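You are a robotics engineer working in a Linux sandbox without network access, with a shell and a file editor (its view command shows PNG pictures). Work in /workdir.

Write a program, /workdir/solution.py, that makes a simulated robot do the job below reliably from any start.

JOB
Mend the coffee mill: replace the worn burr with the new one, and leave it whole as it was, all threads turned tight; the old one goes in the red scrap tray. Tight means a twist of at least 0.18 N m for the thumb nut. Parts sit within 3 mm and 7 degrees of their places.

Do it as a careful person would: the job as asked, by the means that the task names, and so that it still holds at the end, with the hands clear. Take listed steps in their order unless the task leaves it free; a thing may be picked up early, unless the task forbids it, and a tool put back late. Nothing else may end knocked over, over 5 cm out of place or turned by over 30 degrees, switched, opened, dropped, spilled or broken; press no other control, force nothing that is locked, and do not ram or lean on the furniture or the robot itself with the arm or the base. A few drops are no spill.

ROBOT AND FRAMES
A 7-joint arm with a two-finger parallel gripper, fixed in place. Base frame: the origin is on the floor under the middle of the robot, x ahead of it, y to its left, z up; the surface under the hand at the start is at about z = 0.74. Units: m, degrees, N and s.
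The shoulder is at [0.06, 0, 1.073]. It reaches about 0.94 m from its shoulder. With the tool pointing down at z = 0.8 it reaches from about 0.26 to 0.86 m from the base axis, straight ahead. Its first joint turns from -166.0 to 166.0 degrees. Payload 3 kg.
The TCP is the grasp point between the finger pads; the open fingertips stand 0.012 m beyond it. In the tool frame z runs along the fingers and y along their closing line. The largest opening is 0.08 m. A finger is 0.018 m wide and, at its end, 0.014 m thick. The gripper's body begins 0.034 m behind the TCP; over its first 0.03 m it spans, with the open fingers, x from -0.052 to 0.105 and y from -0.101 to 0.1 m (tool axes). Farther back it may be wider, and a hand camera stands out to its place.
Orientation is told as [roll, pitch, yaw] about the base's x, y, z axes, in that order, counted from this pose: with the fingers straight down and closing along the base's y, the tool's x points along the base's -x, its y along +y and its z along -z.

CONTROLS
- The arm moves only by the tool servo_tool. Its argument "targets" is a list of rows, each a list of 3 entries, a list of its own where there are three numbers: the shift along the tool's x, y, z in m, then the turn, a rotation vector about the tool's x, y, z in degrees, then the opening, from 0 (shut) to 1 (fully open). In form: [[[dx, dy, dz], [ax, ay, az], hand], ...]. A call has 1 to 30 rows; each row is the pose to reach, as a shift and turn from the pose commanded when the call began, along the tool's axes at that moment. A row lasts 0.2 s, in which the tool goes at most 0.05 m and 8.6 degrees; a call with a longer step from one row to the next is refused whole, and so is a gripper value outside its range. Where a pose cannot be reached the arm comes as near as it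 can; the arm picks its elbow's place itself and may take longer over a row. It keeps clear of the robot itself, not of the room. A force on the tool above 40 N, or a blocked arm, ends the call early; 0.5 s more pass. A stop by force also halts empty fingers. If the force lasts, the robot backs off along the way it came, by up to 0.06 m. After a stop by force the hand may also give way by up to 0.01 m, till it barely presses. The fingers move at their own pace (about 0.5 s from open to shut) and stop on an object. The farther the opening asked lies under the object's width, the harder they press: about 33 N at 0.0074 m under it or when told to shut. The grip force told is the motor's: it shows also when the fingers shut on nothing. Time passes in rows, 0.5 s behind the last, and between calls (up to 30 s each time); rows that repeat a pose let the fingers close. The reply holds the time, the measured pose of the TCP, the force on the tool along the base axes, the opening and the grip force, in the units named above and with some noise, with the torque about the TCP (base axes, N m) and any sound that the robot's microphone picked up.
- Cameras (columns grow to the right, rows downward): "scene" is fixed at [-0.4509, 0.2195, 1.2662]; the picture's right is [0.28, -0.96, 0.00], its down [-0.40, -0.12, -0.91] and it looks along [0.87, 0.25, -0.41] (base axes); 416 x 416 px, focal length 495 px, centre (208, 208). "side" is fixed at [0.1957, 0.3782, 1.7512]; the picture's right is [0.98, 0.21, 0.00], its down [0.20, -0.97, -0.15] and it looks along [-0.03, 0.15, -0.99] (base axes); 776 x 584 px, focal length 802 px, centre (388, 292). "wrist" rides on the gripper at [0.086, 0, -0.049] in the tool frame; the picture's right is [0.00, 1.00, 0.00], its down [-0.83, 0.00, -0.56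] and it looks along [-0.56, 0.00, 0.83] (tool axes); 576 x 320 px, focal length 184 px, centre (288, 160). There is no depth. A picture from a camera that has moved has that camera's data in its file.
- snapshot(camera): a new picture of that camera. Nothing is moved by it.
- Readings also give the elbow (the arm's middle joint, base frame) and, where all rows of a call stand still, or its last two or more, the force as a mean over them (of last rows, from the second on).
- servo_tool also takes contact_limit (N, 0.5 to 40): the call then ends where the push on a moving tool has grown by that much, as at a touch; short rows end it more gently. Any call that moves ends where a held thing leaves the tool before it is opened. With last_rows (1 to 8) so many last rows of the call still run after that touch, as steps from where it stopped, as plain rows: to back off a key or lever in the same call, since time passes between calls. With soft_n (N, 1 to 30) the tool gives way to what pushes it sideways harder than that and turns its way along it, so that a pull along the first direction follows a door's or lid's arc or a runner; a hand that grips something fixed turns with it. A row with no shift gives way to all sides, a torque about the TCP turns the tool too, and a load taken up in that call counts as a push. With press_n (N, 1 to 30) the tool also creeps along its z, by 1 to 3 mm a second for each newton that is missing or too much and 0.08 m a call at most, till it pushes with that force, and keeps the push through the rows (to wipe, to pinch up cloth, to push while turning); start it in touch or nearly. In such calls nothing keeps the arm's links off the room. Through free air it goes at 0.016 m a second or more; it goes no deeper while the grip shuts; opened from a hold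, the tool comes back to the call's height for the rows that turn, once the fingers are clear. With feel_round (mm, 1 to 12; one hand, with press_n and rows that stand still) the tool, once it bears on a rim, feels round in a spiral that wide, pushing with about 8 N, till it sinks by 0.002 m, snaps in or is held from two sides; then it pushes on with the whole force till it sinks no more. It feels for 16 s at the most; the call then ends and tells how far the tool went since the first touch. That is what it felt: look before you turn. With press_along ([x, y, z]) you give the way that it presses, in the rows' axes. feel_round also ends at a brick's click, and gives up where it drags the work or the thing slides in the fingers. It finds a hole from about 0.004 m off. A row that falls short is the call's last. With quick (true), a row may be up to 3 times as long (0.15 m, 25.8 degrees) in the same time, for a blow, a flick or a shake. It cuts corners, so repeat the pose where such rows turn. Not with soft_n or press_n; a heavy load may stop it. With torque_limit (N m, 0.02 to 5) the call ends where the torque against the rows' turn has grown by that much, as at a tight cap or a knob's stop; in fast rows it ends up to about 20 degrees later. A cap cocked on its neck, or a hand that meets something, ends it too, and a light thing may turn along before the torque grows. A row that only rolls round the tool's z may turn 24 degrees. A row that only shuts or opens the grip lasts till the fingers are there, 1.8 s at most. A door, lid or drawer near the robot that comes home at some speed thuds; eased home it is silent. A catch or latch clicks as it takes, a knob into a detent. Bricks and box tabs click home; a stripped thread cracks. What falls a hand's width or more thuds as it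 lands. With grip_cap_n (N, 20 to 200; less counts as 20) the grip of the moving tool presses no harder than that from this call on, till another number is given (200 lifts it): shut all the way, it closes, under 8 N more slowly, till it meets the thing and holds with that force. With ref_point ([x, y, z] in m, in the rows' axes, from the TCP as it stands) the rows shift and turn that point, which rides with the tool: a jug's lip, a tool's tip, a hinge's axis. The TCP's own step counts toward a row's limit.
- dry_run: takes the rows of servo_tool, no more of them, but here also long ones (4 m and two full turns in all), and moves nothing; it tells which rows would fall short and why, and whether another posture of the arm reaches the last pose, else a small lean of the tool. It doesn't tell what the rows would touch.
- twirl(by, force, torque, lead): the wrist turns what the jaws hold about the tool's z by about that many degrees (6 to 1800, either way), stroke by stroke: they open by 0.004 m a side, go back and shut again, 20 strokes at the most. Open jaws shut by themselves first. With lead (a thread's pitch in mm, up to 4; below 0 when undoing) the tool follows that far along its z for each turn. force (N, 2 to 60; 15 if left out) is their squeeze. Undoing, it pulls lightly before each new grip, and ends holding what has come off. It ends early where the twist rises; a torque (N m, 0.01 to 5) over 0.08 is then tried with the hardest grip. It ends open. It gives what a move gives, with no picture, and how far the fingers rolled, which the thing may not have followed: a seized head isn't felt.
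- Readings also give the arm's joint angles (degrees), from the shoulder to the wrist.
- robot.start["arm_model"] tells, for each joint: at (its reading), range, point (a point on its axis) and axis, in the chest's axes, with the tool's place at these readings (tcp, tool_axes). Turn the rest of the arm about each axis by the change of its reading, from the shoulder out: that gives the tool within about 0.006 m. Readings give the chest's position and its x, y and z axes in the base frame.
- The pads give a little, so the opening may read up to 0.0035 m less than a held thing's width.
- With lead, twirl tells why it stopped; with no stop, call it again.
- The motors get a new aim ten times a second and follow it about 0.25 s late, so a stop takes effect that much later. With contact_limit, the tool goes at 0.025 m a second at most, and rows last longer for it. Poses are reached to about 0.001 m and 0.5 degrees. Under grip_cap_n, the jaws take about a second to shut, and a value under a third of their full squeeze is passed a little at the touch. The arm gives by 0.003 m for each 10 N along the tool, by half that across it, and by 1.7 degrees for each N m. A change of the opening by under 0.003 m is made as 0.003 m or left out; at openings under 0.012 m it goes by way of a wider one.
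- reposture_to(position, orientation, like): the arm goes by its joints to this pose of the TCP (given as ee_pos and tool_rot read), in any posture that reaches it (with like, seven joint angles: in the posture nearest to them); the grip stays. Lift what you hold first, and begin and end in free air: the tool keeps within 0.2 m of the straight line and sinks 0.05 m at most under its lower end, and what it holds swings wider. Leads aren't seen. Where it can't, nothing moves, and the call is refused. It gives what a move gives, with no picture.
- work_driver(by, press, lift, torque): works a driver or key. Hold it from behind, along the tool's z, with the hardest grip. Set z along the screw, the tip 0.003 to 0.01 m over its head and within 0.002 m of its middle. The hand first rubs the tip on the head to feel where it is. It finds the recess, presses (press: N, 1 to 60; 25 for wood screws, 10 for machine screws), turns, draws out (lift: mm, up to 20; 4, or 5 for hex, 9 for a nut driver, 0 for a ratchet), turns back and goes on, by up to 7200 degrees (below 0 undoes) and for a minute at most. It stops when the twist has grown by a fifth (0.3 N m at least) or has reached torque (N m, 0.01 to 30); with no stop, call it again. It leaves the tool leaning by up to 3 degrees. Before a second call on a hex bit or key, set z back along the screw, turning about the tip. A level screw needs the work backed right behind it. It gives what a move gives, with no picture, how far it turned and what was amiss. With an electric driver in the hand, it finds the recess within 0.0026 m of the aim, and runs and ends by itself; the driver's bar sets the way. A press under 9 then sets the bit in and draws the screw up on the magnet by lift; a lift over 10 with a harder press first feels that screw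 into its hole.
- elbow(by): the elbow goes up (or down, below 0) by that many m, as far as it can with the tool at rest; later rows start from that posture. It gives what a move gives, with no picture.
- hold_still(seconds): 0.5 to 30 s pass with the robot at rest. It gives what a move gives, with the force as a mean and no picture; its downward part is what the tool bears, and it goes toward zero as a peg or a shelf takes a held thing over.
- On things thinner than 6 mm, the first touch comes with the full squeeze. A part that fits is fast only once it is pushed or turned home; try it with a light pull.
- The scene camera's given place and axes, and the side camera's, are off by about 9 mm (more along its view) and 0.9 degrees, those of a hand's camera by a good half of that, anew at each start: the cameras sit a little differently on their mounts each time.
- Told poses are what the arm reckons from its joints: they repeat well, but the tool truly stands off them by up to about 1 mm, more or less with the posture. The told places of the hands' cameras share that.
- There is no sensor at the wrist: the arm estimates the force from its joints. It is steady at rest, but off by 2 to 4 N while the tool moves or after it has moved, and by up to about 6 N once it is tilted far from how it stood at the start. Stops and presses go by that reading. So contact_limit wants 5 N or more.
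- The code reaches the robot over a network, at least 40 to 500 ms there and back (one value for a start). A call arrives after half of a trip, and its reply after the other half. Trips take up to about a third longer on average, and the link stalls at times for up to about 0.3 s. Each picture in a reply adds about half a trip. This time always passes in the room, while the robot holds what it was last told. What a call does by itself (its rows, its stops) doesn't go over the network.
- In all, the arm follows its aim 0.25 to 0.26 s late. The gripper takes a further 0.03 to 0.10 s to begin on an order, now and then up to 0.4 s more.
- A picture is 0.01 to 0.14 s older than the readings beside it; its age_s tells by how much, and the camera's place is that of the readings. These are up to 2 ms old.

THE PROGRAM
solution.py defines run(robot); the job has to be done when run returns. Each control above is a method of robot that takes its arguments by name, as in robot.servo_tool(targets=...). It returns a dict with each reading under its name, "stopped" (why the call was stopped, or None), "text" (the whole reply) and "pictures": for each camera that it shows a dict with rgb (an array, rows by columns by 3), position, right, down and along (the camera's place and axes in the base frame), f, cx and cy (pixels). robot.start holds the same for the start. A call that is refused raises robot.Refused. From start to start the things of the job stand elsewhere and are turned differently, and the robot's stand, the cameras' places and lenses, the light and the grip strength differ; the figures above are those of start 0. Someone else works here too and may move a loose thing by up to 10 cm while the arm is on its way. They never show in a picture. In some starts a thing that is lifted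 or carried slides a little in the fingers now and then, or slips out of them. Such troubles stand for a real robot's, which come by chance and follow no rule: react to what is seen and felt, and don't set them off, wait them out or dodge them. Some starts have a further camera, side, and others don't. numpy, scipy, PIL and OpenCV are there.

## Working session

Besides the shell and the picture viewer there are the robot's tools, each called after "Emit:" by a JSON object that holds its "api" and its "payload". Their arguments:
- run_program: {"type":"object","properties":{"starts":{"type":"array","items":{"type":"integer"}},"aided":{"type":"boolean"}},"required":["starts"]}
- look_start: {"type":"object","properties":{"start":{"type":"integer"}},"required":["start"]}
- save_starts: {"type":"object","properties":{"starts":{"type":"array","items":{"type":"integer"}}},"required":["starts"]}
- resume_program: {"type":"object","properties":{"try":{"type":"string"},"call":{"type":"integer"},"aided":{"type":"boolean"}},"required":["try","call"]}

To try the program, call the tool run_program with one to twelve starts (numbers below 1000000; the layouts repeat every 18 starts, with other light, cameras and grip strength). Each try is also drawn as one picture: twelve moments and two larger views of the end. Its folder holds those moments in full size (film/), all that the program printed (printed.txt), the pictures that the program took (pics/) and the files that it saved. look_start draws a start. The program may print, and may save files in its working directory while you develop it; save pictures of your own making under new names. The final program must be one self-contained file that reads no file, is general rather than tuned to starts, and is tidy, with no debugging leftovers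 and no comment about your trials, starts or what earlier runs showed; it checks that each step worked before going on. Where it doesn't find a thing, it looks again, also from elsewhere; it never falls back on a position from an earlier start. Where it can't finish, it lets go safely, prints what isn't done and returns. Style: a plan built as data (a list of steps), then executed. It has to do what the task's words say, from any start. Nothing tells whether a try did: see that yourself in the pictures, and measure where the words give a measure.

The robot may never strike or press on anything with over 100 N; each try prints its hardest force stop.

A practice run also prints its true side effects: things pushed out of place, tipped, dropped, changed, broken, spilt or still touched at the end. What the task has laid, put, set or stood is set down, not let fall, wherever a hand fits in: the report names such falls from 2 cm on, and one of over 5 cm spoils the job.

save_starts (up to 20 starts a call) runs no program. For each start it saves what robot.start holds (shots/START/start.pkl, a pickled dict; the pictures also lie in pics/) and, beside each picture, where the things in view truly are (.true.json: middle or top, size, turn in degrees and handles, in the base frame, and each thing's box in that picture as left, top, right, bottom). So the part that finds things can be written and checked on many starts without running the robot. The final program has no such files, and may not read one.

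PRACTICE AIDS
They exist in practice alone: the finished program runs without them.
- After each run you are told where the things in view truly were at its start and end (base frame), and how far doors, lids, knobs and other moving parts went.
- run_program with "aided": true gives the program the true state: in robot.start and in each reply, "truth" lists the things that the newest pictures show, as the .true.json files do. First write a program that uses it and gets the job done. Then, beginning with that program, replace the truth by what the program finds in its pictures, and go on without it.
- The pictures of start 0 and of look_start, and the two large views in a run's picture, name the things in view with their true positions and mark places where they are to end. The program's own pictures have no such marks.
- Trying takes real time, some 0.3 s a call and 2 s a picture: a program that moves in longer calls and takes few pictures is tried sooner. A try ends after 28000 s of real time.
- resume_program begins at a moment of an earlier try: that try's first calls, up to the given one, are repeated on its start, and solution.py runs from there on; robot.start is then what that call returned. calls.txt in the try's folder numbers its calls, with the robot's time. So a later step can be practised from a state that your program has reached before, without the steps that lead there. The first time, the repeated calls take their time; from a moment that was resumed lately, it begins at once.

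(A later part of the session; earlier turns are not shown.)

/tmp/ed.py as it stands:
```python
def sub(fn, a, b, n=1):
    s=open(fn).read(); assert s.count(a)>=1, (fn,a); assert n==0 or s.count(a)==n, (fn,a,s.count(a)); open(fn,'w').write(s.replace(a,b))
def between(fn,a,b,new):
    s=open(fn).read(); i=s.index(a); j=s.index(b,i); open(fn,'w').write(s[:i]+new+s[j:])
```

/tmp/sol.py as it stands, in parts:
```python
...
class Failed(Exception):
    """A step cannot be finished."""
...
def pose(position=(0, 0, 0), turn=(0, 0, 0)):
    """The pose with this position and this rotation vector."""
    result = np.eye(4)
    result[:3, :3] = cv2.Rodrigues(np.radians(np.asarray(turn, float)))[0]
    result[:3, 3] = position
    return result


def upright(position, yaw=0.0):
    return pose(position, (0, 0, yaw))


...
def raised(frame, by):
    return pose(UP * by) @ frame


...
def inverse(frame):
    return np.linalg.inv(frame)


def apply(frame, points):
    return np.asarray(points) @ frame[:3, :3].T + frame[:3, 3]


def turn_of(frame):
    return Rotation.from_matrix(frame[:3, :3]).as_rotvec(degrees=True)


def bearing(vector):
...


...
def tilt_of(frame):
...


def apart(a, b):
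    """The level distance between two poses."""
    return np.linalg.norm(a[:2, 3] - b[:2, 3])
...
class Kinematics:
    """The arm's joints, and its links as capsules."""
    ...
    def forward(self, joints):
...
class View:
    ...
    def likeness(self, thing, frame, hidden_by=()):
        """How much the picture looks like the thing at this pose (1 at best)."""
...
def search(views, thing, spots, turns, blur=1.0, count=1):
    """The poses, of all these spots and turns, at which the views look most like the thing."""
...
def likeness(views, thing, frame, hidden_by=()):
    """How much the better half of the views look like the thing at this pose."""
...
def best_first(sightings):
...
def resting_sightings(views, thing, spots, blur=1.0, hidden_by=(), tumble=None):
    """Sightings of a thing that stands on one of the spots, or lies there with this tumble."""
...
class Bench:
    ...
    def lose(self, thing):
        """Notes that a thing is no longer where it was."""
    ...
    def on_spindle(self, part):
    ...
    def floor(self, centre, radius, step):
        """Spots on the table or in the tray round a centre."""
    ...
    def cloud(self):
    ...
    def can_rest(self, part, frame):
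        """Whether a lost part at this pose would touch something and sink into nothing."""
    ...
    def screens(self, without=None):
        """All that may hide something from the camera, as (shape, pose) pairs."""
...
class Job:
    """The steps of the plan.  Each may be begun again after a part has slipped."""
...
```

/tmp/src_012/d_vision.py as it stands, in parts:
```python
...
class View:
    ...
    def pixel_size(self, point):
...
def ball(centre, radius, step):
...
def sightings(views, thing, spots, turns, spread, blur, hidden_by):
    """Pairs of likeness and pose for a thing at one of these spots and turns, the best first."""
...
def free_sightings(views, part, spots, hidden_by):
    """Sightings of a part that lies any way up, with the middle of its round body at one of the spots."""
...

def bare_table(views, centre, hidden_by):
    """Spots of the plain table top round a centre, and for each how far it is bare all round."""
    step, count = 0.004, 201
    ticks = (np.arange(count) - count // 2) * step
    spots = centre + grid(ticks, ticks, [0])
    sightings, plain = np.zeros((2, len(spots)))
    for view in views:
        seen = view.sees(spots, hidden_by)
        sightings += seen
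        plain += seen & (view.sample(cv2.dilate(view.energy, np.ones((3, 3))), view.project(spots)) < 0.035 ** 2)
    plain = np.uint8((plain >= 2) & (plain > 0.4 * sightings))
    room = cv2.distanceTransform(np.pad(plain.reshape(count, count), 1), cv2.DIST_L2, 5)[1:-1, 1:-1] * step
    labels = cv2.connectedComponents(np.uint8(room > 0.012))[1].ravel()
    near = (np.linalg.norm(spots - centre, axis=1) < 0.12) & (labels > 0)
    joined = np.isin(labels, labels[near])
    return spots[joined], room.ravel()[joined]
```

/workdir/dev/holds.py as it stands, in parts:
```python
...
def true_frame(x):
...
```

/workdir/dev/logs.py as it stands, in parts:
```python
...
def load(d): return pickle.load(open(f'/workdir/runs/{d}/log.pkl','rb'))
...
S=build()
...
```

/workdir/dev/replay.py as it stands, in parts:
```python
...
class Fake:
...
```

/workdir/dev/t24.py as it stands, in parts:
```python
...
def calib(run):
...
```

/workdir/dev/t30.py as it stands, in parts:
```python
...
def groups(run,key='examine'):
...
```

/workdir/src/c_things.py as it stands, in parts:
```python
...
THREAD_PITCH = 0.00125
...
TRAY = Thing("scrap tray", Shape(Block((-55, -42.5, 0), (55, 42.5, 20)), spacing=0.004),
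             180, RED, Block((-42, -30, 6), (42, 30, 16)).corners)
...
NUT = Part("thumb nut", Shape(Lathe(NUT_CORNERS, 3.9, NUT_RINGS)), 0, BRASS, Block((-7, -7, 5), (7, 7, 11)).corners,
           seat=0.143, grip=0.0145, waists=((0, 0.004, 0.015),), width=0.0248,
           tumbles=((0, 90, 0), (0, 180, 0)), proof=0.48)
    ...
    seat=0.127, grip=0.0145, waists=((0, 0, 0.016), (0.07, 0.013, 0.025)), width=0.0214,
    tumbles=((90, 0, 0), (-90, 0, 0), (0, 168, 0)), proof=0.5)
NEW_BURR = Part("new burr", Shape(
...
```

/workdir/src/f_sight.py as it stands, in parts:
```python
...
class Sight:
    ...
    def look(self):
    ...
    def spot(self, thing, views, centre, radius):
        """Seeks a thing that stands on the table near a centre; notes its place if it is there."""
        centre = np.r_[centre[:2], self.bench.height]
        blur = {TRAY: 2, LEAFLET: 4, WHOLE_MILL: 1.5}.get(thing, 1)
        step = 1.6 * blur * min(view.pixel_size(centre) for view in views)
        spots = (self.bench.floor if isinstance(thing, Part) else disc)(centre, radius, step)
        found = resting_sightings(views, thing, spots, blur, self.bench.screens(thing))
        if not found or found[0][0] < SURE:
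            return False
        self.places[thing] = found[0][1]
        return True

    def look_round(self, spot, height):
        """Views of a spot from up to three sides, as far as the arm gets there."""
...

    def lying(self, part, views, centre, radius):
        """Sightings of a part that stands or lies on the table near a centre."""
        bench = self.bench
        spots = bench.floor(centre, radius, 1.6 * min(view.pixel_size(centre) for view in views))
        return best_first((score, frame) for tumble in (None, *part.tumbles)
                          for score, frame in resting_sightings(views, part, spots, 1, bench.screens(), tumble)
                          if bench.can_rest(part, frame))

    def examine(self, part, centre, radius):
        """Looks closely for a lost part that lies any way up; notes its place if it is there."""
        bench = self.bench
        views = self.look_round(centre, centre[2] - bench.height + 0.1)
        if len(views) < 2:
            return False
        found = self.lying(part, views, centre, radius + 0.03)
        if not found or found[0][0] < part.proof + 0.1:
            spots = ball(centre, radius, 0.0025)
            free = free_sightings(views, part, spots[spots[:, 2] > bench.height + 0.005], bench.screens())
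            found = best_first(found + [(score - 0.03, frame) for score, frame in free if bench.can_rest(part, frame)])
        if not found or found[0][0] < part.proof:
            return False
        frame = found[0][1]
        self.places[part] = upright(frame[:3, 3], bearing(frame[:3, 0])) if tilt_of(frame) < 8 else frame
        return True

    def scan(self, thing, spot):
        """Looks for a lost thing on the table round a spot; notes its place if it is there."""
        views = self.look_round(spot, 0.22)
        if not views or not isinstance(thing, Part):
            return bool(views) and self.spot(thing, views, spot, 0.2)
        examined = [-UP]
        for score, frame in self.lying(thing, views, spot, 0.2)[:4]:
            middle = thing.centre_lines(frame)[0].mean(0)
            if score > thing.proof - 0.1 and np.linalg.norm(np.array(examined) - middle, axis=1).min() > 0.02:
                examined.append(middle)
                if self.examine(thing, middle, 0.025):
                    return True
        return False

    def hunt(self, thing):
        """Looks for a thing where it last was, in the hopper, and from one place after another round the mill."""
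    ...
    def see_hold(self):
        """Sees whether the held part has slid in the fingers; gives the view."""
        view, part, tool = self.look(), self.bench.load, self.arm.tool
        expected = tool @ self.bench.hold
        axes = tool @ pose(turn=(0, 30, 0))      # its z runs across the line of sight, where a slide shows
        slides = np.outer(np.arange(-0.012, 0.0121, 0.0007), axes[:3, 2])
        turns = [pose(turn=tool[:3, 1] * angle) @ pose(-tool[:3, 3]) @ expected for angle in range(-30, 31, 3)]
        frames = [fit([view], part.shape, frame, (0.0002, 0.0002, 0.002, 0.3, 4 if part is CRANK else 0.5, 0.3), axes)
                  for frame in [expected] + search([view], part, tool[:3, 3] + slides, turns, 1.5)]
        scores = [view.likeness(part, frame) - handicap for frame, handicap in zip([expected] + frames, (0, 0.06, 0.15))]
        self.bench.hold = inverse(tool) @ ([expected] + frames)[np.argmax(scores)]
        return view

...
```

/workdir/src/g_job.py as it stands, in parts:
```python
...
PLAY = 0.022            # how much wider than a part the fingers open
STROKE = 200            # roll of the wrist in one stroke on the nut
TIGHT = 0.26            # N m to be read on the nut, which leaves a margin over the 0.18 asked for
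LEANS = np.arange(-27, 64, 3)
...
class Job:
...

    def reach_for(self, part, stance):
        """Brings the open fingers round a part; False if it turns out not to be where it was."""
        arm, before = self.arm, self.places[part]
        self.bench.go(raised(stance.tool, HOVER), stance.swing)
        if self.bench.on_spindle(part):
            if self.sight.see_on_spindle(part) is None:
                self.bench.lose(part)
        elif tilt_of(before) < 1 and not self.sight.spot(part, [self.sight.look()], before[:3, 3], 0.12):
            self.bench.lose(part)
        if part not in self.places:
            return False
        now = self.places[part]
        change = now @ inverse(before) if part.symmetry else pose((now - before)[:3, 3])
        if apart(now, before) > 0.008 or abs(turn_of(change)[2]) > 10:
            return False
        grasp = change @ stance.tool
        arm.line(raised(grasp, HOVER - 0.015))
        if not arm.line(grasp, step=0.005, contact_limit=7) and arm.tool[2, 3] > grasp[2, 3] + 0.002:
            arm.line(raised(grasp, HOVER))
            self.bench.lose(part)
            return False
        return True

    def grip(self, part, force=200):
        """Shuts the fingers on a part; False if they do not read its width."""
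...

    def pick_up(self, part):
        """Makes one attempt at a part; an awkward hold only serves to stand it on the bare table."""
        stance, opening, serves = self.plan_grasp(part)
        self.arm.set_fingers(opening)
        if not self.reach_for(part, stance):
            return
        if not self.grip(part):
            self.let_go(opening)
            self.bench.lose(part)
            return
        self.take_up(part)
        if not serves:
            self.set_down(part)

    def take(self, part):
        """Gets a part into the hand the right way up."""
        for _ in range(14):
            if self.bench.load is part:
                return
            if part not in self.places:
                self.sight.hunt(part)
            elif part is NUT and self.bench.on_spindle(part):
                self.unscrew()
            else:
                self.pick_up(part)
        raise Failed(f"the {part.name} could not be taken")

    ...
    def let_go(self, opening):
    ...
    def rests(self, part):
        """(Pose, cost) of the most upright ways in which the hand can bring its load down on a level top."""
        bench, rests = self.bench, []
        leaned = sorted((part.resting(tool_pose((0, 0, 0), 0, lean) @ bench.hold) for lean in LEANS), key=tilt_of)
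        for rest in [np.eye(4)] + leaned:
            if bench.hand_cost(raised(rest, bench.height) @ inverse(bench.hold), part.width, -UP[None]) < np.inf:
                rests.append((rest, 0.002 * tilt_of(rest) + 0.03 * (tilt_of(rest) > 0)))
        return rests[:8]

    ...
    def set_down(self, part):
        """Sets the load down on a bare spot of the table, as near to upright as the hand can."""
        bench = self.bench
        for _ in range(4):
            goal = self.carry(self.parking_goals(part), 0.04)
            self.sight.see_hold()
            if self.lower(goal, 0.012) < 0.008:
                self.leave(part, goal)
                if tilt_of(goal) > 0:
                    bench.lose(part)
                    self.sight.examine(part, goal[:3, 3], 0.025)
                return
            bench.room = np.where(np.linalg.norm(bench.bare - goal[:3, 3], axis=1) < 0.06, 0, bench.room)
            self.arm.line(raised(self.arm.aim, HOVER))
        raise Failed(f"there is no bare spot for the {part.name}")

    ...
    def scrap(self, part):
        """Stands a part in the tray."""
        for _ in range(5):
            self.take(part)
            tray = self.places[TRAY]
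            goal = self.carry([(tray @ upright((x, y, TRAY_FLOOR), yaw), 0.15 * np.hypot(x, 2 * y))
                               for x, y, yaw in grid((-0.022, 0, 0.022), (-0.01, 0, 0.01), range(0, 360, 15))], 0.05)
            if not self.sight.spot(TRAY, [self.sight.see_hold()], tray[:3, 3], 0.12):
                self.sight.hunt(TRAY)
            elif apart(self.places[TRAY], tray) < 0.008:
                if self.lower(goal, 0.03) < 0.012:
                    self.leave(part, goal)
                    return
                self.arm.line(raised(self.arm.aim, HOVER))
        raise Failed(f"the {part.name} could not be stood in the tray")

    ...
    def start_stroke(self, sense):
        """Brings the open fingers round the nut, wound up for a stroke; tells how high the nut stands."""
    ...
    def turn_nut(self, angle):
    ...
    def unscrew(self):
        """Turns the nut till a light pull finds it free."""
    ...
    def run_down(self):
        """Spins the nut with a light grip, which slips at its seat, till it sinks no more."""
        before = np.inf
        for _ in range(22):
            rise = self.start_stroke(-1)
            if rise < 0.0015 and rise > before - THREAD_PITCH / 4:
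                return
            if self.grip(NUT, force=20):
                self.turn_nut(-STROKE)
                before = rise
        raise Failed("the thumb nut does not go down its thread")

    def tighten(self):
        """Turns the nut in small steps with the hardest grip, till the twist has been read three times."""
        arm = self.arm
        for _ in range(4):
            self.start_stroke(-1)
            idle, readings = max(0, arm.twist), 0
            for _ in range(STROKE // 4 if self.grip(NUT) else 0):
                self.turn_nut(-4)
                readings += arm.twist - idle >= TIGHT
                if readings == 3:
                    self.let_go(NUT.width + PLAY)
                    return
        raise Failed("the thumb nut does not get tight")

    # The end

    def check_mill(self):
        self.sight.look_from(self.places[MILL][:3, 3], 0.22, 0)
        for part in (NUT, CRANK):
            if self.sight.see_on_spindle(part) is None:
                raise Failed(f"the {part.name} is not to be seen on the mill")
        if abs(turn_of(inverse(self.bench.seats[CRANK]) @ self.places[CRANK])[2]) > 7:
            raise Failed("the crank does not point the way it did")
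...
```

```bash
cd /workdir/runs; for d in 011_* 013_*; do echo -n "$d: "; grep -h "^# take thumb" $d/printed.txt | cut -c17-110 | tr '\n' '|'; echo; grep -h "^# run_down" $d/printed.txt | cut -c1-150; done
```

```text
011_start10: 
011_start14: 
011_start16: 
011_start3: 
013_start18:  44.9 -0.7 -0.0 0.6 1.6 2.2 2.9 3.6 3.9 5.1 5.6 6.1 |
013_start19:  42.6 1.4 1.4 2.2 3.0 3.7 4.4 5.7 5.5 6.9 7.8 8.2 |
# run_down 436.5 8.2 8.4 7.6 6.9 6.3 4.9 4.2 3.4 2.7 2.0 1.3 0.8 0.5 
013_start20:  46.4 -0.9 -0.0 0.9 1.6 2.4 3.1 3.7 4.2 5.0 5.8 6.7 |
# run_down 2149.3 7.7 8.3 6.2 5.6 5.1 4.4 3.3 3.2 2.2 1.5 1.4 
013_start21:  44.9 -0.4 0.2 0.8 1.6 2.4 3.1 3.8 4.6 5.1 5.7 6.6 |
# run_down 422.9 7.6 7.1 5.9 5.3 4.7 4.0 3.2 2.6 1.8 1.3 0.2 -0.5 -0.1 
013_start22:  38.3 0.5 0.7 1.5 2.3 3.0 3.6 4.5 5.0 5.8 6.6 7.4 |
# run_down 432.2 8.4 7.8 7.0 6.3 5.5 4.0 3.9 3.4 1.9 1.8 1.0 0.5 0.6 
013_start23:  37.4 -0.4 -0.0 0.7 1.7 2.3 3.1 3.6 4.6 5.1 5.6 6.4 |
# run_down 468.3 7.3 6.8 6.1 5.3 4.5 3.9 3.2 2.7 1.8 1.3 0.4 0.0 0.1 
013_start24:  42.8 -0.5 0.1 0.9 1.6 2.5 3.0 3.7 4.7 5.0 6.0 6.7 |
# run_down 1006.6 9.2 9.0 7.9 5.9 6.7 5.6 3.9 3.3 2.3 2.2 1.4 0.5 1.6 1.4 
013_start25:  38.1 -0.4 0.3 1.1 1.8 2.4 3.2 3.9 4.4 5.2 5.9 6.8 |
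# run_down 357.7 7.6 6.9 6.3 5.6 5.0 4.1 3.7 2.8 1.9 1.3 0.5 -0.1 -0.3 
013_start26:  45.5 -1.6 -1.0 -0.0 0.3 1.3 1.8 2.7 3.3 4.0 4.7 5.5 6.1 |
# run_down 527.8 6.9 6.1 5.4 4.4 4.1 3.4 1.6 2.3 1.6 -0.3 -0.2 
013_start27:  41.6 -0.2 0.6 1.3 1.9 2.6 3.4 4.0 4.7 5.4 6.1 7.0 |
# run_down 455.7 8.0 7.3 6.5 5.9 5.2 4.5 3.7 3.0 2.4 1.7 0.8 0.2 0.2 
013_start28:  36.1 -0.4 0.1 0.9 1.6 2.3 2.9 3.6 4.5 5.2 5.8 6.5 |
013_start29:  43.7 -0.0 0.7 1.6 2.1 2.8 3.5 4.3 4.9 5.5 6.3 6.9 |
# run_down 403.5 8.5 8.0 6.8 6.6 5.7 5.0 4.4 3.6 2.8 2.2 1.5 0.9 0.7 
```

```bash
cd /workdir/runs; grep -H "hold moved" 01[23]_*/printed.txt | sed 's/printed.txt//' | cut -c1-170; cat ../dev/holds.py ../dev/replay.py; cat ../dev/t29.py
```

```text
012_start2/:  hold moved [ 0.6 -0.1  1. ] [0.  0.1 0. ]
012_start2/:  hold moved [-0.3  0.2 -1.7] [-0.1  2.2 -0.4]
012_start2/:  hold moved [-2.5 -0.1 -0.6] [ 0.  -2.7 -0. ]
013_start18/:  hold moved [-0.4  0.6  3.2] [-0.3 -3.   0. ]
013_start19/:  hold moved [-0.1 -0.3 -1.9] [0.1 3.8 0.5]
013_start19/:  hold moved [ 0.2 -0.1  0.5] [ 0.1 -0.1 -0. ]
013_start19/:  hold moved [-0.2 -0.1 -0.3] [0. 0. 0.]
013_start19/:  hold moved [ 0.2 -0.  -0.8] [-0.   2.9  0. ]
013_start20/:  hold moved [-0.4  0.2 -1.3] [-0.1  1.3 -0.2]
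013_start20/:  hold moved [0.2 0.3 0.4] [-0.1 -0.1  0. ]
013_start20/:  hold moved [0.8 0.  0.6] [-0.2  3.   0.3]
013_start20/:  hold moved [0.3 0.  0.5] [ 0.   0.1 -0. ]
013_start21/:  hold moved [0.2 0.  0.3] [ 0.  -0.1 -0. ]
013_start21/:  hold moved [ 0.5  0.1 -0.7] [-0.   3.6  0. ]
013_start21/:  hold moved [0.2 0.2 0.3] [-0.2  0.   0. ]
013_start21/:  hold moved [ 0.9  0.3 -0.3] [-0.2  4.3 -0.7]
013_start22/:  hold moved [ 0.1  0.1 -1.2] [0.  3.1 0. ]
013_start22/:  hold moved [0.2 0.5 0.2] [-0.3  0.1  0. ]
013_start22/:  hold moved [-0.3 -0.2 -0.7] [0.1 0.4 0.6]
013_start23/:  hold moved [-0.5  0.1 -0.7] [ 0.  -0.3  0. ]
013_start23/:  hold moved [ 0.4  0.4 -1.1] [-0.1  4.1 -0.5]
013_start23/:  hold moved [0.1 0.4 0. ] [-0.2  0.  -0. ]
013_start23/:  hold moved [-16.4  -0.1 -14.9] [  0. -27.   0.]
013_start23/:  hold moved [-0.2  0.4 -0.4] [-0.2  0.   0.1]
013_start23/:  hold moved [0.3 0.  0.4] [-0.   0.2  0.3]
013_start24/:  hold moved [0.3 0.  0.5] [-0.  0.  0.]
013_start24/:  hold moved [-0.5  0.2 -2.1] [-0.1  2.8 -0.2]
013_start24/:  hold moved [-1.  -0.1 -1.6] [ 0.1 -0.1 -0. ]
013_start24/:  hold moved [-0.3  0.1 -0.4] [-0.  -0.1 -0.1]
013_start25/:  hold moved [1.2 0.1 0.8] [-0.   2.7  0. ]
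013_start25/:  hold moved [-0.1  0.2 -0.2] [ 0.  -0.1  0.2]
013_start25/:  hold moved [-0.8  0.4  1.8] [-0.2 -2.6  0. ]
013_start25/:  hold moved [-0.4  0.  -0.4] [ 0.  -0.2 -0. ]
013_start26/:  hold moved [ 0.5 -0.2 -1.7] [0.  5.8 0.2]
013_start26/:  hold moved [ 0.1  0.2 -0.2] [-0.   1.  -0.4]
013_start26/:  hold moved [ 1.2 -0.   0.9] [ 0.  3. -0.]
013_start27/:  hold moved [-0.2 -0.2 -0.4] [ 0.   0.1 -0. ]
013_start27/:  hold moved [ 0.4  0.3 -1.5] [-0.1  4.7 -0.4]
013_start27/:  hold moved [-0.4  0.5 -0.8] [-0.3 -0.  -0. ]
013_start27/:  hold moved [ 0.2 -0.3 -0.3] [0.1 1.5 0.3]
013_start28/:  hold moved [0.1 0.4 0.6] [-0.1 -1.   0.3]
013_start28/:  hold moved [-0.5  0.1 -0.6] [-0.  -0.1 -0. ]
013_start29/:  hold moved [0.5 0.1 0.9] [-0.1  0.  -0. ]
013_start29/:  hold moved [-0.9 -0.1 -1. ] [ 0.1 -0.4 -0. ]
013_start29/:  hold moved [-0.7 -0.1 -0.8] [ 0.1 -0.7 -0.1]
from logs import *
import os
N={'thumb nut':S.NUT,'mill crank':S.CRANK,'new burr':S.NEW_BURR,'worn burr':S.WORN_BURR}
def true_frame(x):
    part=N[x['name']]; c=np.array(x['centre']); yaw=x['yaw']
    f=S.upright(c,yaw); mid=(part.shape.cloud.min(0)+part.shape.cloud.max(0))/2
    return f@S.pose(-mid)
def mount_of(run):
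    fn=f'/workdir/dev/mount_{run}.pkl'
    if not os.path.exists(fn):
        from replay import replay
        job=replay(run,1); pickle.dump((job.sight.mount,job.places[S.MILL]),open(fn,'wb'))
    return pickle.load(open(fn,'rb'))
def cases(run):
    log=load(run); mount,mill=mount_of(run)
    for p,last,tr,st,i in snaps(log):
        if 'measure_hold' in st or 'see_hold' in st:
            T=tool_of(last)
            cand=[x for x in tr.values() if x['name'] in N]
            x=min(cand,key=lambda x:np.linalg.norm(S.apply(true_frame(x),(0,0,N[x['name']].grip))-T[:3,3]))
            yield i,S.View(p,mount,T,last['grip_width']),T,N[x['name']],true_frame(x),x
if __name__=='__main__':
    ims=[]
    for run in sys.argv[1:]:
        for i,v,T,part,f,x in cases(run):
            im=overlay(v,[(part.shape,f)],T[:3,3],60,4); ims.append((f'{i} {v.likeness(part,f):.2f} t{x["tilt"]}',im))
    save(ims,5,(400,400))
"""Replays a logged run against the present source, while the calls are of the same kind."""
from logs import *
class Done(Exception): pass
class Fake:
    class Refused(Exception): pass
    def __init__(s,log): s.log=log; s.start=log[0][2]; s.i=0
    def __getattr__(s,name):
        def call(**k):
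            s.i+=1
            if s.i>=len(s.log) or s.log[s.i][0]!=name: raise Done(f'{s.i} {name}')
            return s.log[s.i][2]
        return call
def replay(run,upto=99):
    robot=Fake(load(run)); job=S.Job(robot)
    try:
        for w,a,*args in S.PLAN[:upto]:
            print(w); a(job,*args)
    except (Done,S.Failed,S.Slipped) as e: print('END',repr(e))
    return job
if __name__=='__main__': job=replay(sys.argv[1])
from t24 import *
ims=[]
def show(run,pred,name,half=60,n=9):
    mount,mill=calib(run); k=0
    for p,r,T,st,i in snaps(load(run)):
        if pred(st) and k<n and name in T:
            k+=1
            v=S.View(p,mount,tool_of(r),r['grip_width']); x=T[name]; f=true_frame(x)
            ims.append((f'{run[9:]} {i} t{x["tilt"]} {v.likeness(N[name],f):.2f}',overlay(v,[(N[name].shape,f)],x['centre'],half,3)))
show('013_start23',lambda st:'see_hold' in st and 'put_on' in st,'new burr',n=2)
show('013_start28',lambda st:'reach_for' in st and 'see_on_spindle' not in st,'new burr',n=1)
show('013_start24',lambda st:'reach_for' in st and 'see_on_spindle' not in st,'new burr',n=2)
show('013_start27',lambda st:'reach_for' in st and 'see_on_spindle' not in st,'new burr',n=1)
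show('013_start26',lambda st:'reach_for' in st and 'see_on_spindle' not in st,'new burr',n=1)
run='013_start22'; mount,mill=calib(run)
for p,r,T,st,i in [x for x in snaps(load(run)) if 'scrap' in x[3] and 'see_hold' in x[3]][:2]+[x for x in snaps(load(run)) if 'check_scrap' in x[3]]:
    v=S.View(p,mount,tool_of(r),r['grip_width']); x=T['scrap']; f=S.upright((*x['top'][:2],.74),x['yaw'])
    ims.append((f'{i} {v.likeness(S.TRAY,f):.2f}',overlay(v,[(S.TRAY.shape,f)],x['top'],110,2)))
save(ims,4,(380,380))
```

```bash
cd /workdir; cp -r src /tmp/src_013; cat > /tmp/e1.py <<'E'
import sys; sys.path.insert(0,'/tmp')
from ed import *
G='/workdir/src/g_job.py'; F='/workdir/src/f_sight.py'
sub(G,'TIGHT = 0.26            # N m to be read on the nut, which leaves a margin over the 0.18 asked for',
      'TIGHT = 0.18            # N m on the nut\nRIDE = 0.001            # how far the pads are lifted in all as they ride over two ribs of its knurl')
between(G,'    def tighten(self):','    # The end','''    def tighten(self):
        """Turns the nut with the hardest grip till the pads ride over its knurl, which takes well over TIGHT."""
        arm = self.arm
        for _ in range(8):
            self.start_stroke(-1)
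            widths, twists = [], []
            for _ in range(STROKE // 5 if self.grip(NUT) else 0):
                self.turn_nut(-5)
                widths.append(arm.width)
                twists.append(arm.twist)
                lifts = np.diff(widths)
                if lifts[lifts > 0.00015].sum() > RIDE and np.ptp(twists) > TIGHT:
                    self.let_go(NUT.width + PLAY)
                    return
        raise Failed("the thumb nut does not get tight")

''')
sub(G,'if rise < 0.0015 and rise > before - THREAD_PITCH / 4:','if before - THREAD_PITCH / 4 < rise < 0.003:')
sub(G,'if tilt_of(goal) > 0:','if tilt_of(goal) > 1:')
sub(G,'0.03 * (tilt_of(rest) > 0)','0.03 * (tilt_of(rest) > 1)')
sub(G,'elif apart(self.places[TRAY], tray) < 0.008:','elif apart(self.places[TRAY], tray) < 0.015:')
sub(G,'def reach_for(self, part, stance):','def reach_for(self, part, stance, just_found):')
sub(G,'''        elif tilt_of(before) < 1 and not self.sight.spot(part, [self.sight.look()], before[:3, 3], 0.12):
            self.bench.lose(part)
''','''        elif tilt_of(before) < 1:
            if not self.sight.spot(part, [self.sight.look()], before[:3, 3], 0.12) and not just_found:
                self.bench.lose(part)
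''')
sub(G,'def pick_up(self, part):','def pick_up(self, part, just_found):')
sub(G,'self.reach_for(part, stance):','self.reach_for(part, stance, just_found):')
between(G,'        for _ in range(14):\n            if self.bench.load is part','        raise Failed(f"the {part.name} could not be taken")','''        for _ in range(10):
            if self.bench.load is part:
                return
            if lost := part not in self.places:
                self.sight.hunt(part)
            if part is NUT and self.bench.on_spindle(part):
                self.unscrew()
            else:
                self.pick_up(part, just_found=lost)
''')
sub(F,'''        found = resting_sightings(views, thing, spots, blur, self.bench.screens(thing))
''','''        found = resting_sightings(views, thing, spots, blur, self.bench.screens(thing))
        if thing in self.places:
            found = best_first((score + 0.08 * (apart(frame, self.places[thing]) < 0.006), frame) for score, frame in found)
''')
sub(F,'''        scores = [view.likeness(part, frame) - handicap for frame, handicap in zip([expected] + frames, (0, 0.06, 0.15))]
''','''        far = inverse(tool) @ frames[-1] @ inverse(self.bench.hold)
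        handicaps = (0, 0.06, 0.15 + 0.006 * np.linalg.norm(turn_of(far)) + 10 * np.linalg.norm(far[:3, 3]))
        scores = [view.likeness(part, frame) - handicap for frame, handicap in zip([expected] + frames, handicaps)]
''')
sub('/workdir/src/c_things.py','tumbles=((90, 0, 0), (-90, 0, 0), (0, 168, 0))','tumbles=((90, 0, 0), (-90, 0, 0), (73, 3, 0), (-73, 3, 0), (0, 168, 0))')
E
python /tmp/e1.py; cat dev/scene.py; cd dev; python t30.py; grep -n "examine\|lying\|SLIP" ../runs/013_start18/printed.txt ../runs/013_start20/printed.txt | cut -c1-260
```

```text
from logs import *
cal=pickle.load(open('/workdir/dev/cal.pkl','rb'))
class R:
    class Refused(Exception): pass
    def __init__(s,start): s.start=start
def job_of(s,crank=True):
    mount,mill,T=cal[s]
    job=S.Job(R(pickle.load(open(f'/workdir/shots/{s}/start.pkl','rb'))))
    P=job.places; P[S.MILL]=mill
    job.bench.seats={p:S.raised(mill,p.seat) for p in (S.NUT,S.CRANK,S.WORN_BURR,S.NEW_BURR)}
    job.bench.seats[S.CRANK]=S.upright(job.bench.seats[S.CRANK][:3,3],T['mill crank']['yaw'])
    P[S.WORN_BURR]=job.bench.seats[S.WORN_BURR]
    if crank: P[S.CRANK]=job.bench.seats[S.CRANK]
    P[S.TRAY]=S.upright((*T['scrap']['top'][:2],.74),T['scrap']['yaw'])
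    lf=T['fermenting jar leaflet']; P[S.LEAFLET]=S.upright((*lf['centre'][:2],.74),lf['yaw']-90)
    return job
013_start18 174 3 [0.096 0.481 0.855] [0.13, 0.467, 0.757] 125 -26.0
013_start18 224 3 [0.093 0.479 0.855] [0.13, 0.467, 0.757] 125 -26.0
013_start18 250 3 [0.331 0.673 0.85 ] [0.355, 0.7, 0.753] 72 36.0
013_start20 251 3 [0.364 0.59  0.871] [0.392, 0.597, 0.753] 72 38.0
013_start20 302 3 [0.364 0.589 0.872] [0.392, 0.597, 0.753] 72 38.0
013_start20 328 3 [0.3   0.659 0.85 ] [0.318, 0.693, 0.753] 72 89.0
013_start20 344 3 [0.309 0.657 0.851] [0.318, 0.693, 0.753] 72 89.0
013_start20 370 3 [0.31  0.661 0.852] [0.318, 0.693, 0.753] 72 89.0
013_start20 403 3 [0.31  0.656 0.851] [0.318, 0.693, 0.753] 72 89.0
013_start20 421 3 [0.309 0.657 0.851] [0.318, 0.693, 0.753] 72 89.0
013_start20 505 3 [0.311 0.658 0.852] [0.318, 0.693, 0.753] 72 89.0
013_start20 528 3 [0.305 0.662 0.845] [0.332, 0.687, 0.755] 0 29.0
{'name': 'mill crank', 'centre': [0.332, 0.687, 0.755], 'size': [0.092, 0.022, 0.031], 'yaw': 29.0, 'tilt': 0, 'foot_top_z': [0.74, 0.771]}
up [-0.05 -0.96  0.27] tilt 74 h 11.0
up [0.01 1.   0.  ] tilt 90 h 10.7
up [-0.05  0.96  0.27] tilt 74 h 11.0
up [ 0.2  -0.   -0.98] tilt 168 h 14.8
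up [ 0.01 -1.   -0.  ] tilt 90 h 10.7
up [ 1.  0. -0.] tilt 90 h 29.4
up [0. 0. 1.] tilt 0 h 7.0
../runs/013_start18/printed.txt:33:  SLIP crank at 0.215 from mill, z 0.140 clock 347.9 TRUE c[0.13, 0.467, 0.757] t125 y-26.0
../runs/013_start18/printed.txt:34:  lying crank [(0.54, 90), (0.37, 0), (0.35, 90)] (0.0928 0.4748 0.7553 t90 y-29)
../runs/013_start18/printed.txt:35:  examine crank [(0.28, 0), (0.27, 168), (0.26, 90)] NO TRUE c[0.13, 0.467, 0.757] t125 y-26.0
../runs/013_start18/printed.txt:36:  examine crank [(0.28, 90), (0.27, 168), (0.18, 90)] NO TRUE c[0.13, 0.467, 0.757] t125 y-26.0
../runs/013_start18/printed.txt:37:  lying crank [(0.26, 90), (0.25, 168), (0.22, 0)] (0.2852 0.5872 0.7513 t90 y-83)
../runs/013_start18/printed.txt:38:  lying crank [(0.35, 0), (0.34, 90), (0.33, 0)] (0.4961 0.7907 0.7401 t0 y-36)
../runs/013_start18/printed.txt:39:  lying crank [(0.38, 90), (0.38, 90), (0.37, 90)] (0.0054 0.6731 0.7513 t90 y-134)
../runs/013_start18/printed.txt:40:  lying crank [(0.46, 90), (0.43, 90)] (0.0899 0.4725 0.7553 t90 y-30)
../runs/013_start18/printed.txt:41:  examine crank [(0.59, 119), (0.27, 90), (0.26, 90)] ('(0.0926 0.4707 0.7664 t119 y-26)', array([0.1299, 0.4672, 0.7574])) TRUE c[0.13, 0.467, 0.757] t125 y-26.0
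../runs/013_start18/printed.txt:47:  examine crank [(0.55, 67), (0.46, 90), (0.33, 0)] ('(0.3349 0.6674 0.7494 t67 y36)', array([0.3554, 0.6999, 0.7532])) TRUE c[0.355, 0.7, 0.753] t72 y36.0
../runs/013_start20/printed.txt:27:  SLIP new burr at 0.155 from mill, z 0.192 clock 300.2 TRUE c[0.514, 0.399, 0.757] t93 y-21.0
../runs/013_start20/printed.txt:28:  lying new burr [(0.45, 98), (0.32, 98), (0.29, 98)] (0.5445 0.4095 0.7562 t98 y59)
../runs/013_start20/printed.txt:29:  examine new burr [(0.49, 98), (0.34, 98), (0.31, 98)] ('(0.5432 0.4110 0.7562 t98 y60)', array([0.5322, 0.3916, 0.753 ])) TRUE c[0.531, 0.393, 0.753] t99 y-24.0
../runs/013_start20/printed.txt:34:  examine new burr [(0.58, 0), (0.31, 98), (0.18, 98)] ('(0.2299 0.6323 0.7400 t0 y0)', array([0.2299, 0.6323, 0.7625])) TRUE c[0.229, 0.633, 0.762] t0 y32.0
../runs/013_start20/printed.txt:42:  examine new burr [(0.51, 3), (0.39, 12), (0.33, 132)] ('(0.3828 0.4948 0.8211 t0 y-0)', array([0.3828, 0.4948, 0.8436])) TRUE c[0.381, 0.495, 0.844] t0 y137.0
../runs/013_start20/printed.txt:52:  SLIP crank at 0.052 from mill, z 0.188 clock 603.9 TRUE c[0.394, 0.595, 0.757] t76 y46.0
../runs/013_start20/printed.txt:53:  examine crank [(0.46, 90), (0.42, 90), (0.27, 90)] NO TRUE c[0.392, 0.597, 0.753] t72 y38.0
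../runs/013_start20/printed.txt:54:  lying crank [(0.6, 90), (0.44, 90), (0.42, 90)] (0.3551 0.5863 0.7512 t90 y39)
../runs/013_start20/printed.txt:55:  examine crank [(0.49, 90), (0.42, 90), (0.38, 90)] NO TRUE c[0.392, 0.597, 0.753] t72 y38.0
../runs/013_start20/printed.txt:56:  lying crank [(0.38, 90), (0.31, 0), (0.3, 90)] (0.3553 0.5889 0.7512 t90 y38)
../runs/013_start20/printed.txt:57:  lying crank [(0.08, 90)] (0.4827 0.3040 0.7512 t90 y-171)
../runs/013_start20/printed.txt:58:  lying crank [(0.29, 90), (0.28, 90), (0.28, 90)] (0.4283 0.4476 0.7512 t90 y49)
../runs/013_start20/printed.txt:59:  lying crank [(0.37, 90), (0.34, 0), (0.31, 168)] (0.3575 0.5819 0.7512 t90 y42)
../runs/013_start20/printed.txt:60:  lying crank [(0.5, 90), (0.38, 0), (0.36, 90)] (0.3556 0.5861 0.7512 t90 y38)
../runs/013_start20/printed.txt:61:  examine crank [(0.54, 90), (0.35, 90), (0.34, 0)] ('(0.3554 0.5880 0.7512 t90 y38)', array([0.3929, 0.5973, 0.7512])) TRUE c[0.392, 0.597, 0.753] t72 y38.0
../runs/013_start20/printed.txt:66:  examine crank [(0.45, 90), (0.36, 90), (0.34, 0)] NO TRUE c[0.318, 0.693, 0.753] t72 y89.0
../runs/013_start20/printed.txt:67:  lying crank [(0.54, 90), (0.46, 0), (0.38, 90)] (0.3017 0.6575 0.7512 t90 y89)
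../runs/013_start20/printed.txt:68:  examine crank [(0.43, 90), (0.35, 90), (0.31, 0)] NO TRUE c[0.318, 0.693, 0.753] t72 y89.0
../runs/013_start20/printed.txt:69:  examine crank [(0.25, 168), (0.19, 90), (0.18, 0)] NO TRUE c[0.318, 0.693, 0.753] t72 y89.0
../runs/013_start20/printed.txt:70:  lying crank [(0.45, 90), (0.35, 0), (0.16, 90)] (0.3022 0.6604 0.7512 t90 y90)
../runs/013_start20/printed.txt:71:  examine crank [(0.45, 90), (0.34, 0), (0.33, 90)] NO TRUE c[0.318, 0.693, 0.753] t72 y89.0
../runs/013_start20/printed.txt:72:  lying crank [(0.14, 90), (0.04, 90), (0.01, 90)] (0.4504 0.4733 0.7512 t90 y41)
../runs/013_start20/printed.txt:73:  lying crank [(0.3, 90), (0.27, 90), (0.27, 90)] (0.5956 0.5578 0.7512 t90 y38)
../runs/013_start20/printed.txt:74:  lying crank [(0.47, 90), (0.42, 90), (0.36, 168)] (0.3029 0.6568 0.7512 t90 y85)
../runs/013_start20/printed.txt:75:  examine crank [(0.44, 90), (0.34, 0), (0.33, 90)] NO TRUE c[0.318, 0.693, 0.753] t72 y89.0
../runs/013_start20/printed.txt:76:  lying crank [(0.56, 90), (0.4, 0), (0.37, 0)] (0.3014 0.6571 0.7512 t90 y90)
../runs/013_start20/printed.txt:77:  examine crank [(0.44, 90), (0.33, 90), (0.32, 0)] NO TRUE c[0.318, 0.693, 0.753] t72 y89.0
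../runs/013_start20/printed.txt:78:  examine crank [(0.29, 0), (0.24, 0), (0.24, 168)] NO TRUE c[0.318, 0.693, 0.753] t72 y89.0
../runs/013_start20/printed.txt:79:  lying crank [(0.42, 90), (0.4, 90), (0.38, 90)] (0.1384 0.7268 0.7512 t90 y-126)
../runs/013_start20/printed.txt:80:  examine crank [(0.28, 72), (0.27, 168), (0.26, 90)] NO TRUE c[0.318, 0.693, 0.753] t72 y89.0
../runs/013_start20/printed.txt:81:  lying crank [(0.24, 90), (0.23, 90), (0.22, 90)] (0.4847 0.2382 0.7512 t90 y-128)
../runs/013_start20/printed.txt:82:  lying crank [(0.43, 90), (0.41, 0), (0.4, 90)] (0.7175 0.6556 0.7512 t90 y-146)
../runs/013_start20/printed.txt:83:  examine crank [(0.15, 168), (0.15, 0), (0.14, 168)] NO TRUE c[0.318, 0.693, 0.753] t72 y89.0
../runs/013_start20/printed.txt:84:  examine crank [(0.18, 0), (0.17, 90), (0.17, 0)] NO TRUE c[0.318, 0.693, 0.753] t72 y89.0
../runs/013_start20/printed.txt:85:  lying crank [(0.54, 90), (0.41, 90), (0.41, 0)] (0.3038 0.6573 0.7512 t90 y90)
../runs/013_start20/printed.txt:86:  examine crank [(0.61, 74), (0.42, 90), (0.33, 90)] ('(0.3039 0.6578 0.7501 t74 y89)', array([0.3192, 0.6932, 0.7526])) TRUE c[0.318, 0.693, 0.753] t72 y89.0
../runs/013_start20/printed.txt:92:  examine crank [(0.75, 0), (0.36, 0), (0.32, 90)] ('(0.3022 0.6695 0.7400 t0 y29)', array([0.3332, 0.6866, 0.7555])) TRUE c[0.332, 0.687, 0.755] t0 y29.0
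```

```bash
cd /workdir; cat > /tmp/e2.py <<'E'
import sys; sys.path.insert(0,'/tmp')
from ed import *
F='/workdir/src/f_sight.py'; V='/workdir/src/d_vision.py'
between(F,'    def lying(self','    def scan(self','''    def lying(self, part, views, centre, radius):
        """Sightings of a part that stands or lies on the table near a centre."""
        spots = self.bench.floor(centre, radius, 1.6 * min(view.pixel_size(centre) for view in views))
        return best_first(sighting for tumble in (None, *part.tumbles)
                          for sighting in resting_sightings(views, part, spots, 1, self.bench.screens(), tumble))

    def examine(self, part, centre, radius):
        """Looks closely for a lost part that lies any way up; notes its place if it is there."""
        bench, screens = self.bench, self.bench.screens()
        views = self.look_round(centre, centre[2] - bench.height + 0.1)
        if len(views) < 2:
            return False
        level = self.lying(part, views, centre, radius + 0.03)
        found = [(score, frame) for score, frame in level if bench.can_rest(part, frame)]
        if not found or found[0][0] < part.proof + 0.1:
            spots = ball(centre, radius, 0.0025)
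            free = free_sightings(views, part, spots[spots[:, 2] > bench.height + 0.005], screens)
            free += [sighting for _, frame in level[:2] for sighting in leaning_sightings(views, part, frame, screens)]
            found = best_first(found + [(score - 0.03, frame) for score, frame in free if bench.can_rest(part, frame)])
        if not found or found[0][0] < part.proof:
            return False
        frame = found[0][1]
        self.places[part] = upright(frame[:3, 3], bearing(frame[:3, 0])) if tilt_of(frame) < 8 else frame
        return True

''')
sub(F,'''        for score, frame in self.lying(thing, views, spot, 0.2)[:4]:
''','''        level = [sighting for sighting in self.lying(thing, views, spot, 0.2) if self.bench.can_rest(thing, sighting[1])]
        for score, frame in level[:4]:
''')
sub(V,'''def bare_table(''','''def leaning_sightings(views, part, frame, hidden_by):
    """Sightings of a part that leans on something, near to a pose that lies level."""
    middle = apply(frame, part.patch.mean(0))
    turns = [pose(turn=turn) @ pose(-middle) @ frame for turn in ball(np.zeros(3), 48, 12)]
    return sightings(views, part, ball(middle, 0.012, 0.002), turns, [0.003] * 3 + [10] * 3, 2, hidden_by)


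def bare_table(''')
E
python /tmp/e2.py; cd dev; cat > t33.py <<'E'
"""offline examine on logged views"""
from t30 import *
import time,re
def job_for(run,T,part):
    mount,mill=calib(run); job=S.Job(Fake(load(run))); P=job.places; P[S.MILL]=mill
    job.bench.seats={p:S.raised(mill,p.seat) for p in (S.NUT,S.CRANK,S.WORN_BURR,S.NEW_BURR)}
    allT={}
    for n,k,r in load(run):
        for x in r.get('truth') or []:
            if x['name']=='scrap': allT['scrap']=x
    x=T.get('scrap') or allT['scrap']; P[S.TRAY]=S.upright((*x['top'][:2],.74),x['yaw'])
    for n,p in N.items():
        if p is not part and n in T and T[n]['tilt']<3: P[p]=true_frame(T[n])
    return job
_bf=S.best_first; last=[[]]
def bf(s):
    r=_bf(s); last[0]=r; return r
S.best_first=bf
def test(run,name,only=None):
    part=N[name]
    for g in groups(run):
        if only and g[0][4] not in only: continue
        T={}
        for x in g: T.update(x[2])
        c=np.mean([x[1]['ee_pos'] for x in g],0)-(0,0,.1); x=T.get(name)
        job=job_for(run,T,part); V=views(run,g); job.sight.look_round=lambda *a:V
        t=time.time(); ok=job.sight.examine(part,c,.06 if c[2]>.82 else .025)
        f=job.places.get(part); mid=(part.shape.cloud.min(0)+part.shape.cloud.max(0))/2
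        print(run,g[0][4],ok,[(round(float(a),2),round(S.tilt_of(f))) for a,f in last[0][:3]],f is not None and np.round(S.apply(f,mid),3),x and (x['centre'],x['tilt'],'d %.3f'%np.linalg.norm(c[:2]-x['centre'][:2])),'%.0fs'%(time.time()-t),flush=True)
if __name__=='__main__': test(sys.argv[1],sys.argv[2],[int(a) for a in sys.argv[3:]])
E
export OMP_NUM_THREADS=1; (python t33.py 013_start18 "mill crank" > /tmp/o1 2>&1 &  timeout 560 python t33.py 013_start20 "mill crank" 251 302 328 344 370 403 421 505 528 > /tmp/o2 2>&1; wait); cat /tmp/o1 /tmp/o2
```

```text
013_start18 174 True [(0.63, 119), (0.63, 120), (0.31, 73)] [0.13  0.467 0.757] ([0.13, 0.467, 0.757], 125, 'd 0.037') 55s
013_start18 184 False [(0.28, 90), (0.26, 168), (0.18, 73)] False ([0.13, 0.467, 0.757], 125, 'd 0.163') 110s
013_start18 224 True [(0.59, 119), (0.59, 119), (0.28, 73)] [0.13  0.467 0.758] ([0.13, 0.467, 0.757], 125, 'd 0.039') 61s
013_start18 250 True [(0.56, 73), (0.55, 67), (0.55, 67)] [0.355 0.701 0.753] ([0.355, 0.7, 0.753], 72, 'd 0.036') 63s
013_start20 251 True [(0.58, 73), (0.52, 74), (0.48, 90)] [0.393 0.596 0.753] ([0.392, 0.597, 0.753], 72, 'd 0.029') 69s
013_start20 302 True [(0.58, 73), (0.57, 77), (0.52, 90)] [0.393 0.596 0.753] ([0.392, 0.597, 0.753], 72, 'd 0.029') 61s
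013_start20 328 True [(0.65, 73), (0.45, 90), (0.36, 90)] [0.319 0.693 0.753] ([0.318, 0.693, 0.753], 72, 'd 0.038') 31s
013_start20 344 True [(0.64, 73), (0.43, 90), (0.35, 90)] [0.319 0.693 0.753] ([0.318, 0.693, 0.753], 72, 'd 0.037') 29s
013_start20 370 True [(0.63, 73), (0.45, 90), (0.34, 0)] [0.319 0.693 0.753] ([0.318, 0.693, 0.753], 72, 'd 0.033') 34s
013_start20 403 True [(0.61, 73), (0.44, 90), (0.34, 0)] [0.319 0.693 0.753] ([0.318, 0.693, 0.753], 72, 'd 0.037') 34s
013_start20 421 True [(0.66, 73), (0.44, 90), (0.33, 0)] [0.319 0.693 0.753] ([0.318, 0.693, 0.753], 72, 'd 0.037') 32s
013_start20 505 True [(0.64, 73), (0.43, 90), (0.34, 90)] [0.319 0.693 0.753] ([0.318, 0.693, 0.753], 72, 'd 0.036') 30s
013_start20 528 True [(0.75, 0), (0.36, 0), (0.32, 90)] [0.333 0.687 0.755] ([0.332, 0.687, 0.755], 0, 'd 0.037') 22s
```

```bash
cd /workdir/dev; cat > t34.py <<'E'
from t33 import *
import glob
jobs=[]
for d in sorted(glob.glob('/workdir/runs/01[123]_*')):
    run=os.path.basename(d); L=[l for l in open(d+'/printed.txt') if re.search(r'  examine ',l)]
    if not L: continue
    G=groups(run)
    if len(G)!=len(L): print('skip',run,len(G),len(L)); continue
    for g,l in zip(G,L):
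        name=re.search(r'examine (thumb nut|crank|new burr|worn burr)',l).group(1)
        if name!='crank' or run<'013': jobs.append((run,{'crank':'mill crank'}.get(name,name),g[0][4],' NO ' in l))
k=int(sys.argv[1]); print(len(jobs))
for run,name,i,no in jobs[k::2]:
    print(name,'was','NO' if no else 'yes',end=' '); test(run,name,[i])
E
export OMP_NUM_THREADS=1; (python t34.py 0 > /tmp/o1 2>&1 &  python t34.py 1 > /tmp/o2 2>&1 & ) ; sleep 5; cat ../runs/013_start18/printed.txt | tail -12 | cut -c1-250; grep -n -i "refus" ../runs/013_start18/calls.txt | cut -c1-400
```

```text
  short -6.4 (goal tilt 75)
  examine crank [(0.55, 67), (0.46, 90), (0.33, 0)] ('(0.3349 0.6674 0.7494 t67 y36)', array([0.3554, 0.6999, 0.7532])) TRUE c[0.355, 0.7, 0.753] t72 y36.0
  plan_grasp None
  plan_grasp stance 0.084 sw-60 lean6 [0.38  0.725 0.762]
  carry stance 0.105 sw0 lean54 [0.111 0.662 0.768]
REFUSED reposture_to it found no way there; nothing moved
Stopped, as it found no way there; nothing moved. Not done: put the crank on; put the thumb nut on; run the thumb nut down; tighten the thumb nut; check the mill; check the scrap tray.

# withdraw 811.2   carry stance 0.105 sw0 lean54 [0.111 0.662 0.768]
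REFUSED reposture_to it found no way there; nothing moved
The hand is not clear, as it found no way there; nothing moved.
real 2456 s, cpu 881 s
```

```bash
cd /workdir/dev; cat > t35.py <<'E'
from logs import *
log=load('013_start18'); K=S.Kinematics(log[0][2]); print(K.low,K.high)
last=None
for i,(n,k,r) in enumerate(log):
    if 'refused' in r:
        print(i,k['position'],k['orientation'],np.round(k['like']),r, k['stack'][:4]); print('  from',last['ee_pos'],last['tool_rot'],last['joint angles'])
        q0,q1=np.array(last['joint angles']),np.array(k['like'])
        for q in np.linspace(q0,q1,9): print(np.round(K.forward(q)[:3,3],3))
    if 'ee_pos' in r: last=r
import glob,os
ex=[]
for d in sorted(glob.glob('/workdir/runs/01[23]_*')):
    log=load(os.path.basename(d)); last=log[0][2]
    for n,k,r in log:
        if n=='reposture_to' and 'ee_pos' in r:
            ex.append((np.abs(np.array(k['like'])-r['joint angles']).max(),os.path.basename(d),np.round(k['like']),np.round(r['joint angles'])))
        if 'refused' in r: print(d,n,r)
ex.sort(key=lambda e:-e[0]); print(len(ex))
for e in ex[:8]: print(e)
E
python t35.py
```

```text
[-164.  -99. -164.    6. -164.  -33. -209.] [164.  99. 164. 174. 164. 179. 119.]
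265 [0.11119600748959507, 0.6617098439258887, 0.9430939394184416] [0.0, 54.0, 150.0] [ 98.  51.   0.  65. -40. 101. -46.] {'refused': 'it found no way there; nothing moved'} ['swing', 'go', 'carry', 'set_down']
  from [0.3799, 0.7244, 0.9436] [0.0, 5.9, -55.6] [90.7, 66.3, -56.0, 52.7, 56.1, 79.2, 103.3]
[0.379 0.725 0.943]
[0.345 0.708 0.917]
[0.311 0.691 0.899]
[0.276 0.676 0.888]
[0.243 0.664 0.884]
[0.211 0.656 0.888]
[0.179 0.653 0.9  ]
[0.147 0.655 0.918]
[0.111 0.662 0.943]
266 [0.11119600748959507, 0.6617098439258887, 0.9436] [0.0, 54.0, 150.0] [ 98.  51.   0.  65. -41. 101. -46.] {'refused': 'it found no way there; nothing moved'} ['swing', 'go', 'carry', 'set_down']
  from [0.3799, 0.7244, 0.9436] [0.0, 5.9, -55.6] [90.7, 66.3, -56.0, 52.7, 56.1, 79.2, 103.3]
[0.379 0.725 0.943]
[0.345 0.708 0.917]
[0.311 0.691 0.899]
[0.276 0.676 0.888]
[0.243 0.664 0.885]
[0.211 0.656 0.889]
[0.179 0.653 0.9  ]
[0.147 0.655 0.918]
[0.111 0.662 0.944]
/workdir/runs/013_start18 reposture_to {'refused': 'it found no way there; nothing moved'}
/workdir/runs/013_start18 reposture_to {'refused': 'it found no way there; nothing moved'}
1575
(np.float64(141.35930741355665), '013_start20', array([ 57.,  15.,   0., 117.,  -0.,  49.,  11.]), array([  41.,   31.,    4.,   96.,   -3.,   53., -130.]))
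(np.float64(22.91154715409723), '012_start5', array([-50.,  41.,   0.,  79.,  -0.,  60., -50.]), array([-45.,  41.,  -1.,  78.,   1.,  61., -27.]))
(np.float64(12.41221934792685), '013_start20', array([ 57.,  17.,   0., 117.,   0.,  45.,  41.]), array([ 58.,  23.,   3., 110.,  -1.,  47.,  29.]))
(np.float64(10.936277264544884), '012_start0', array([  78.,    3.,    0.,  148.,    0.,   29., -155.]), array([  67.,    3.,   11.,  148.,   -1.,   29., -154.]))
(np.float64(10.337032815153748), '012_start0', array([ 78.,   3.,   0., 148.,   0.,  29., -45.]), array([ 68.,   3.,  10., 148.,  -1.,  29., -45.]))
(np.float64(9.374408087536349), '013_start26', array([ 53.,  12.,   0., 156.,  20.,  -8., -13.]), array([ 53.,  12.,   2., 155.,  29.,  -7., -20.]))
(np.float64(8.5), '013_start29', array([ 26.,  -0.,   0., 143.,   0.,  38.,  47.]), array([ 18.,  -0.,   8., 143.,   0.,  38.,  46.]))
(np.float64(8.337597154983513), '013_start18', array([ 86.,  -2.,   0., 139.,   0.,  43.,  65.]), array([ 77.,  -2.,   8., 139.,   0.,  43.,  65.]))
```

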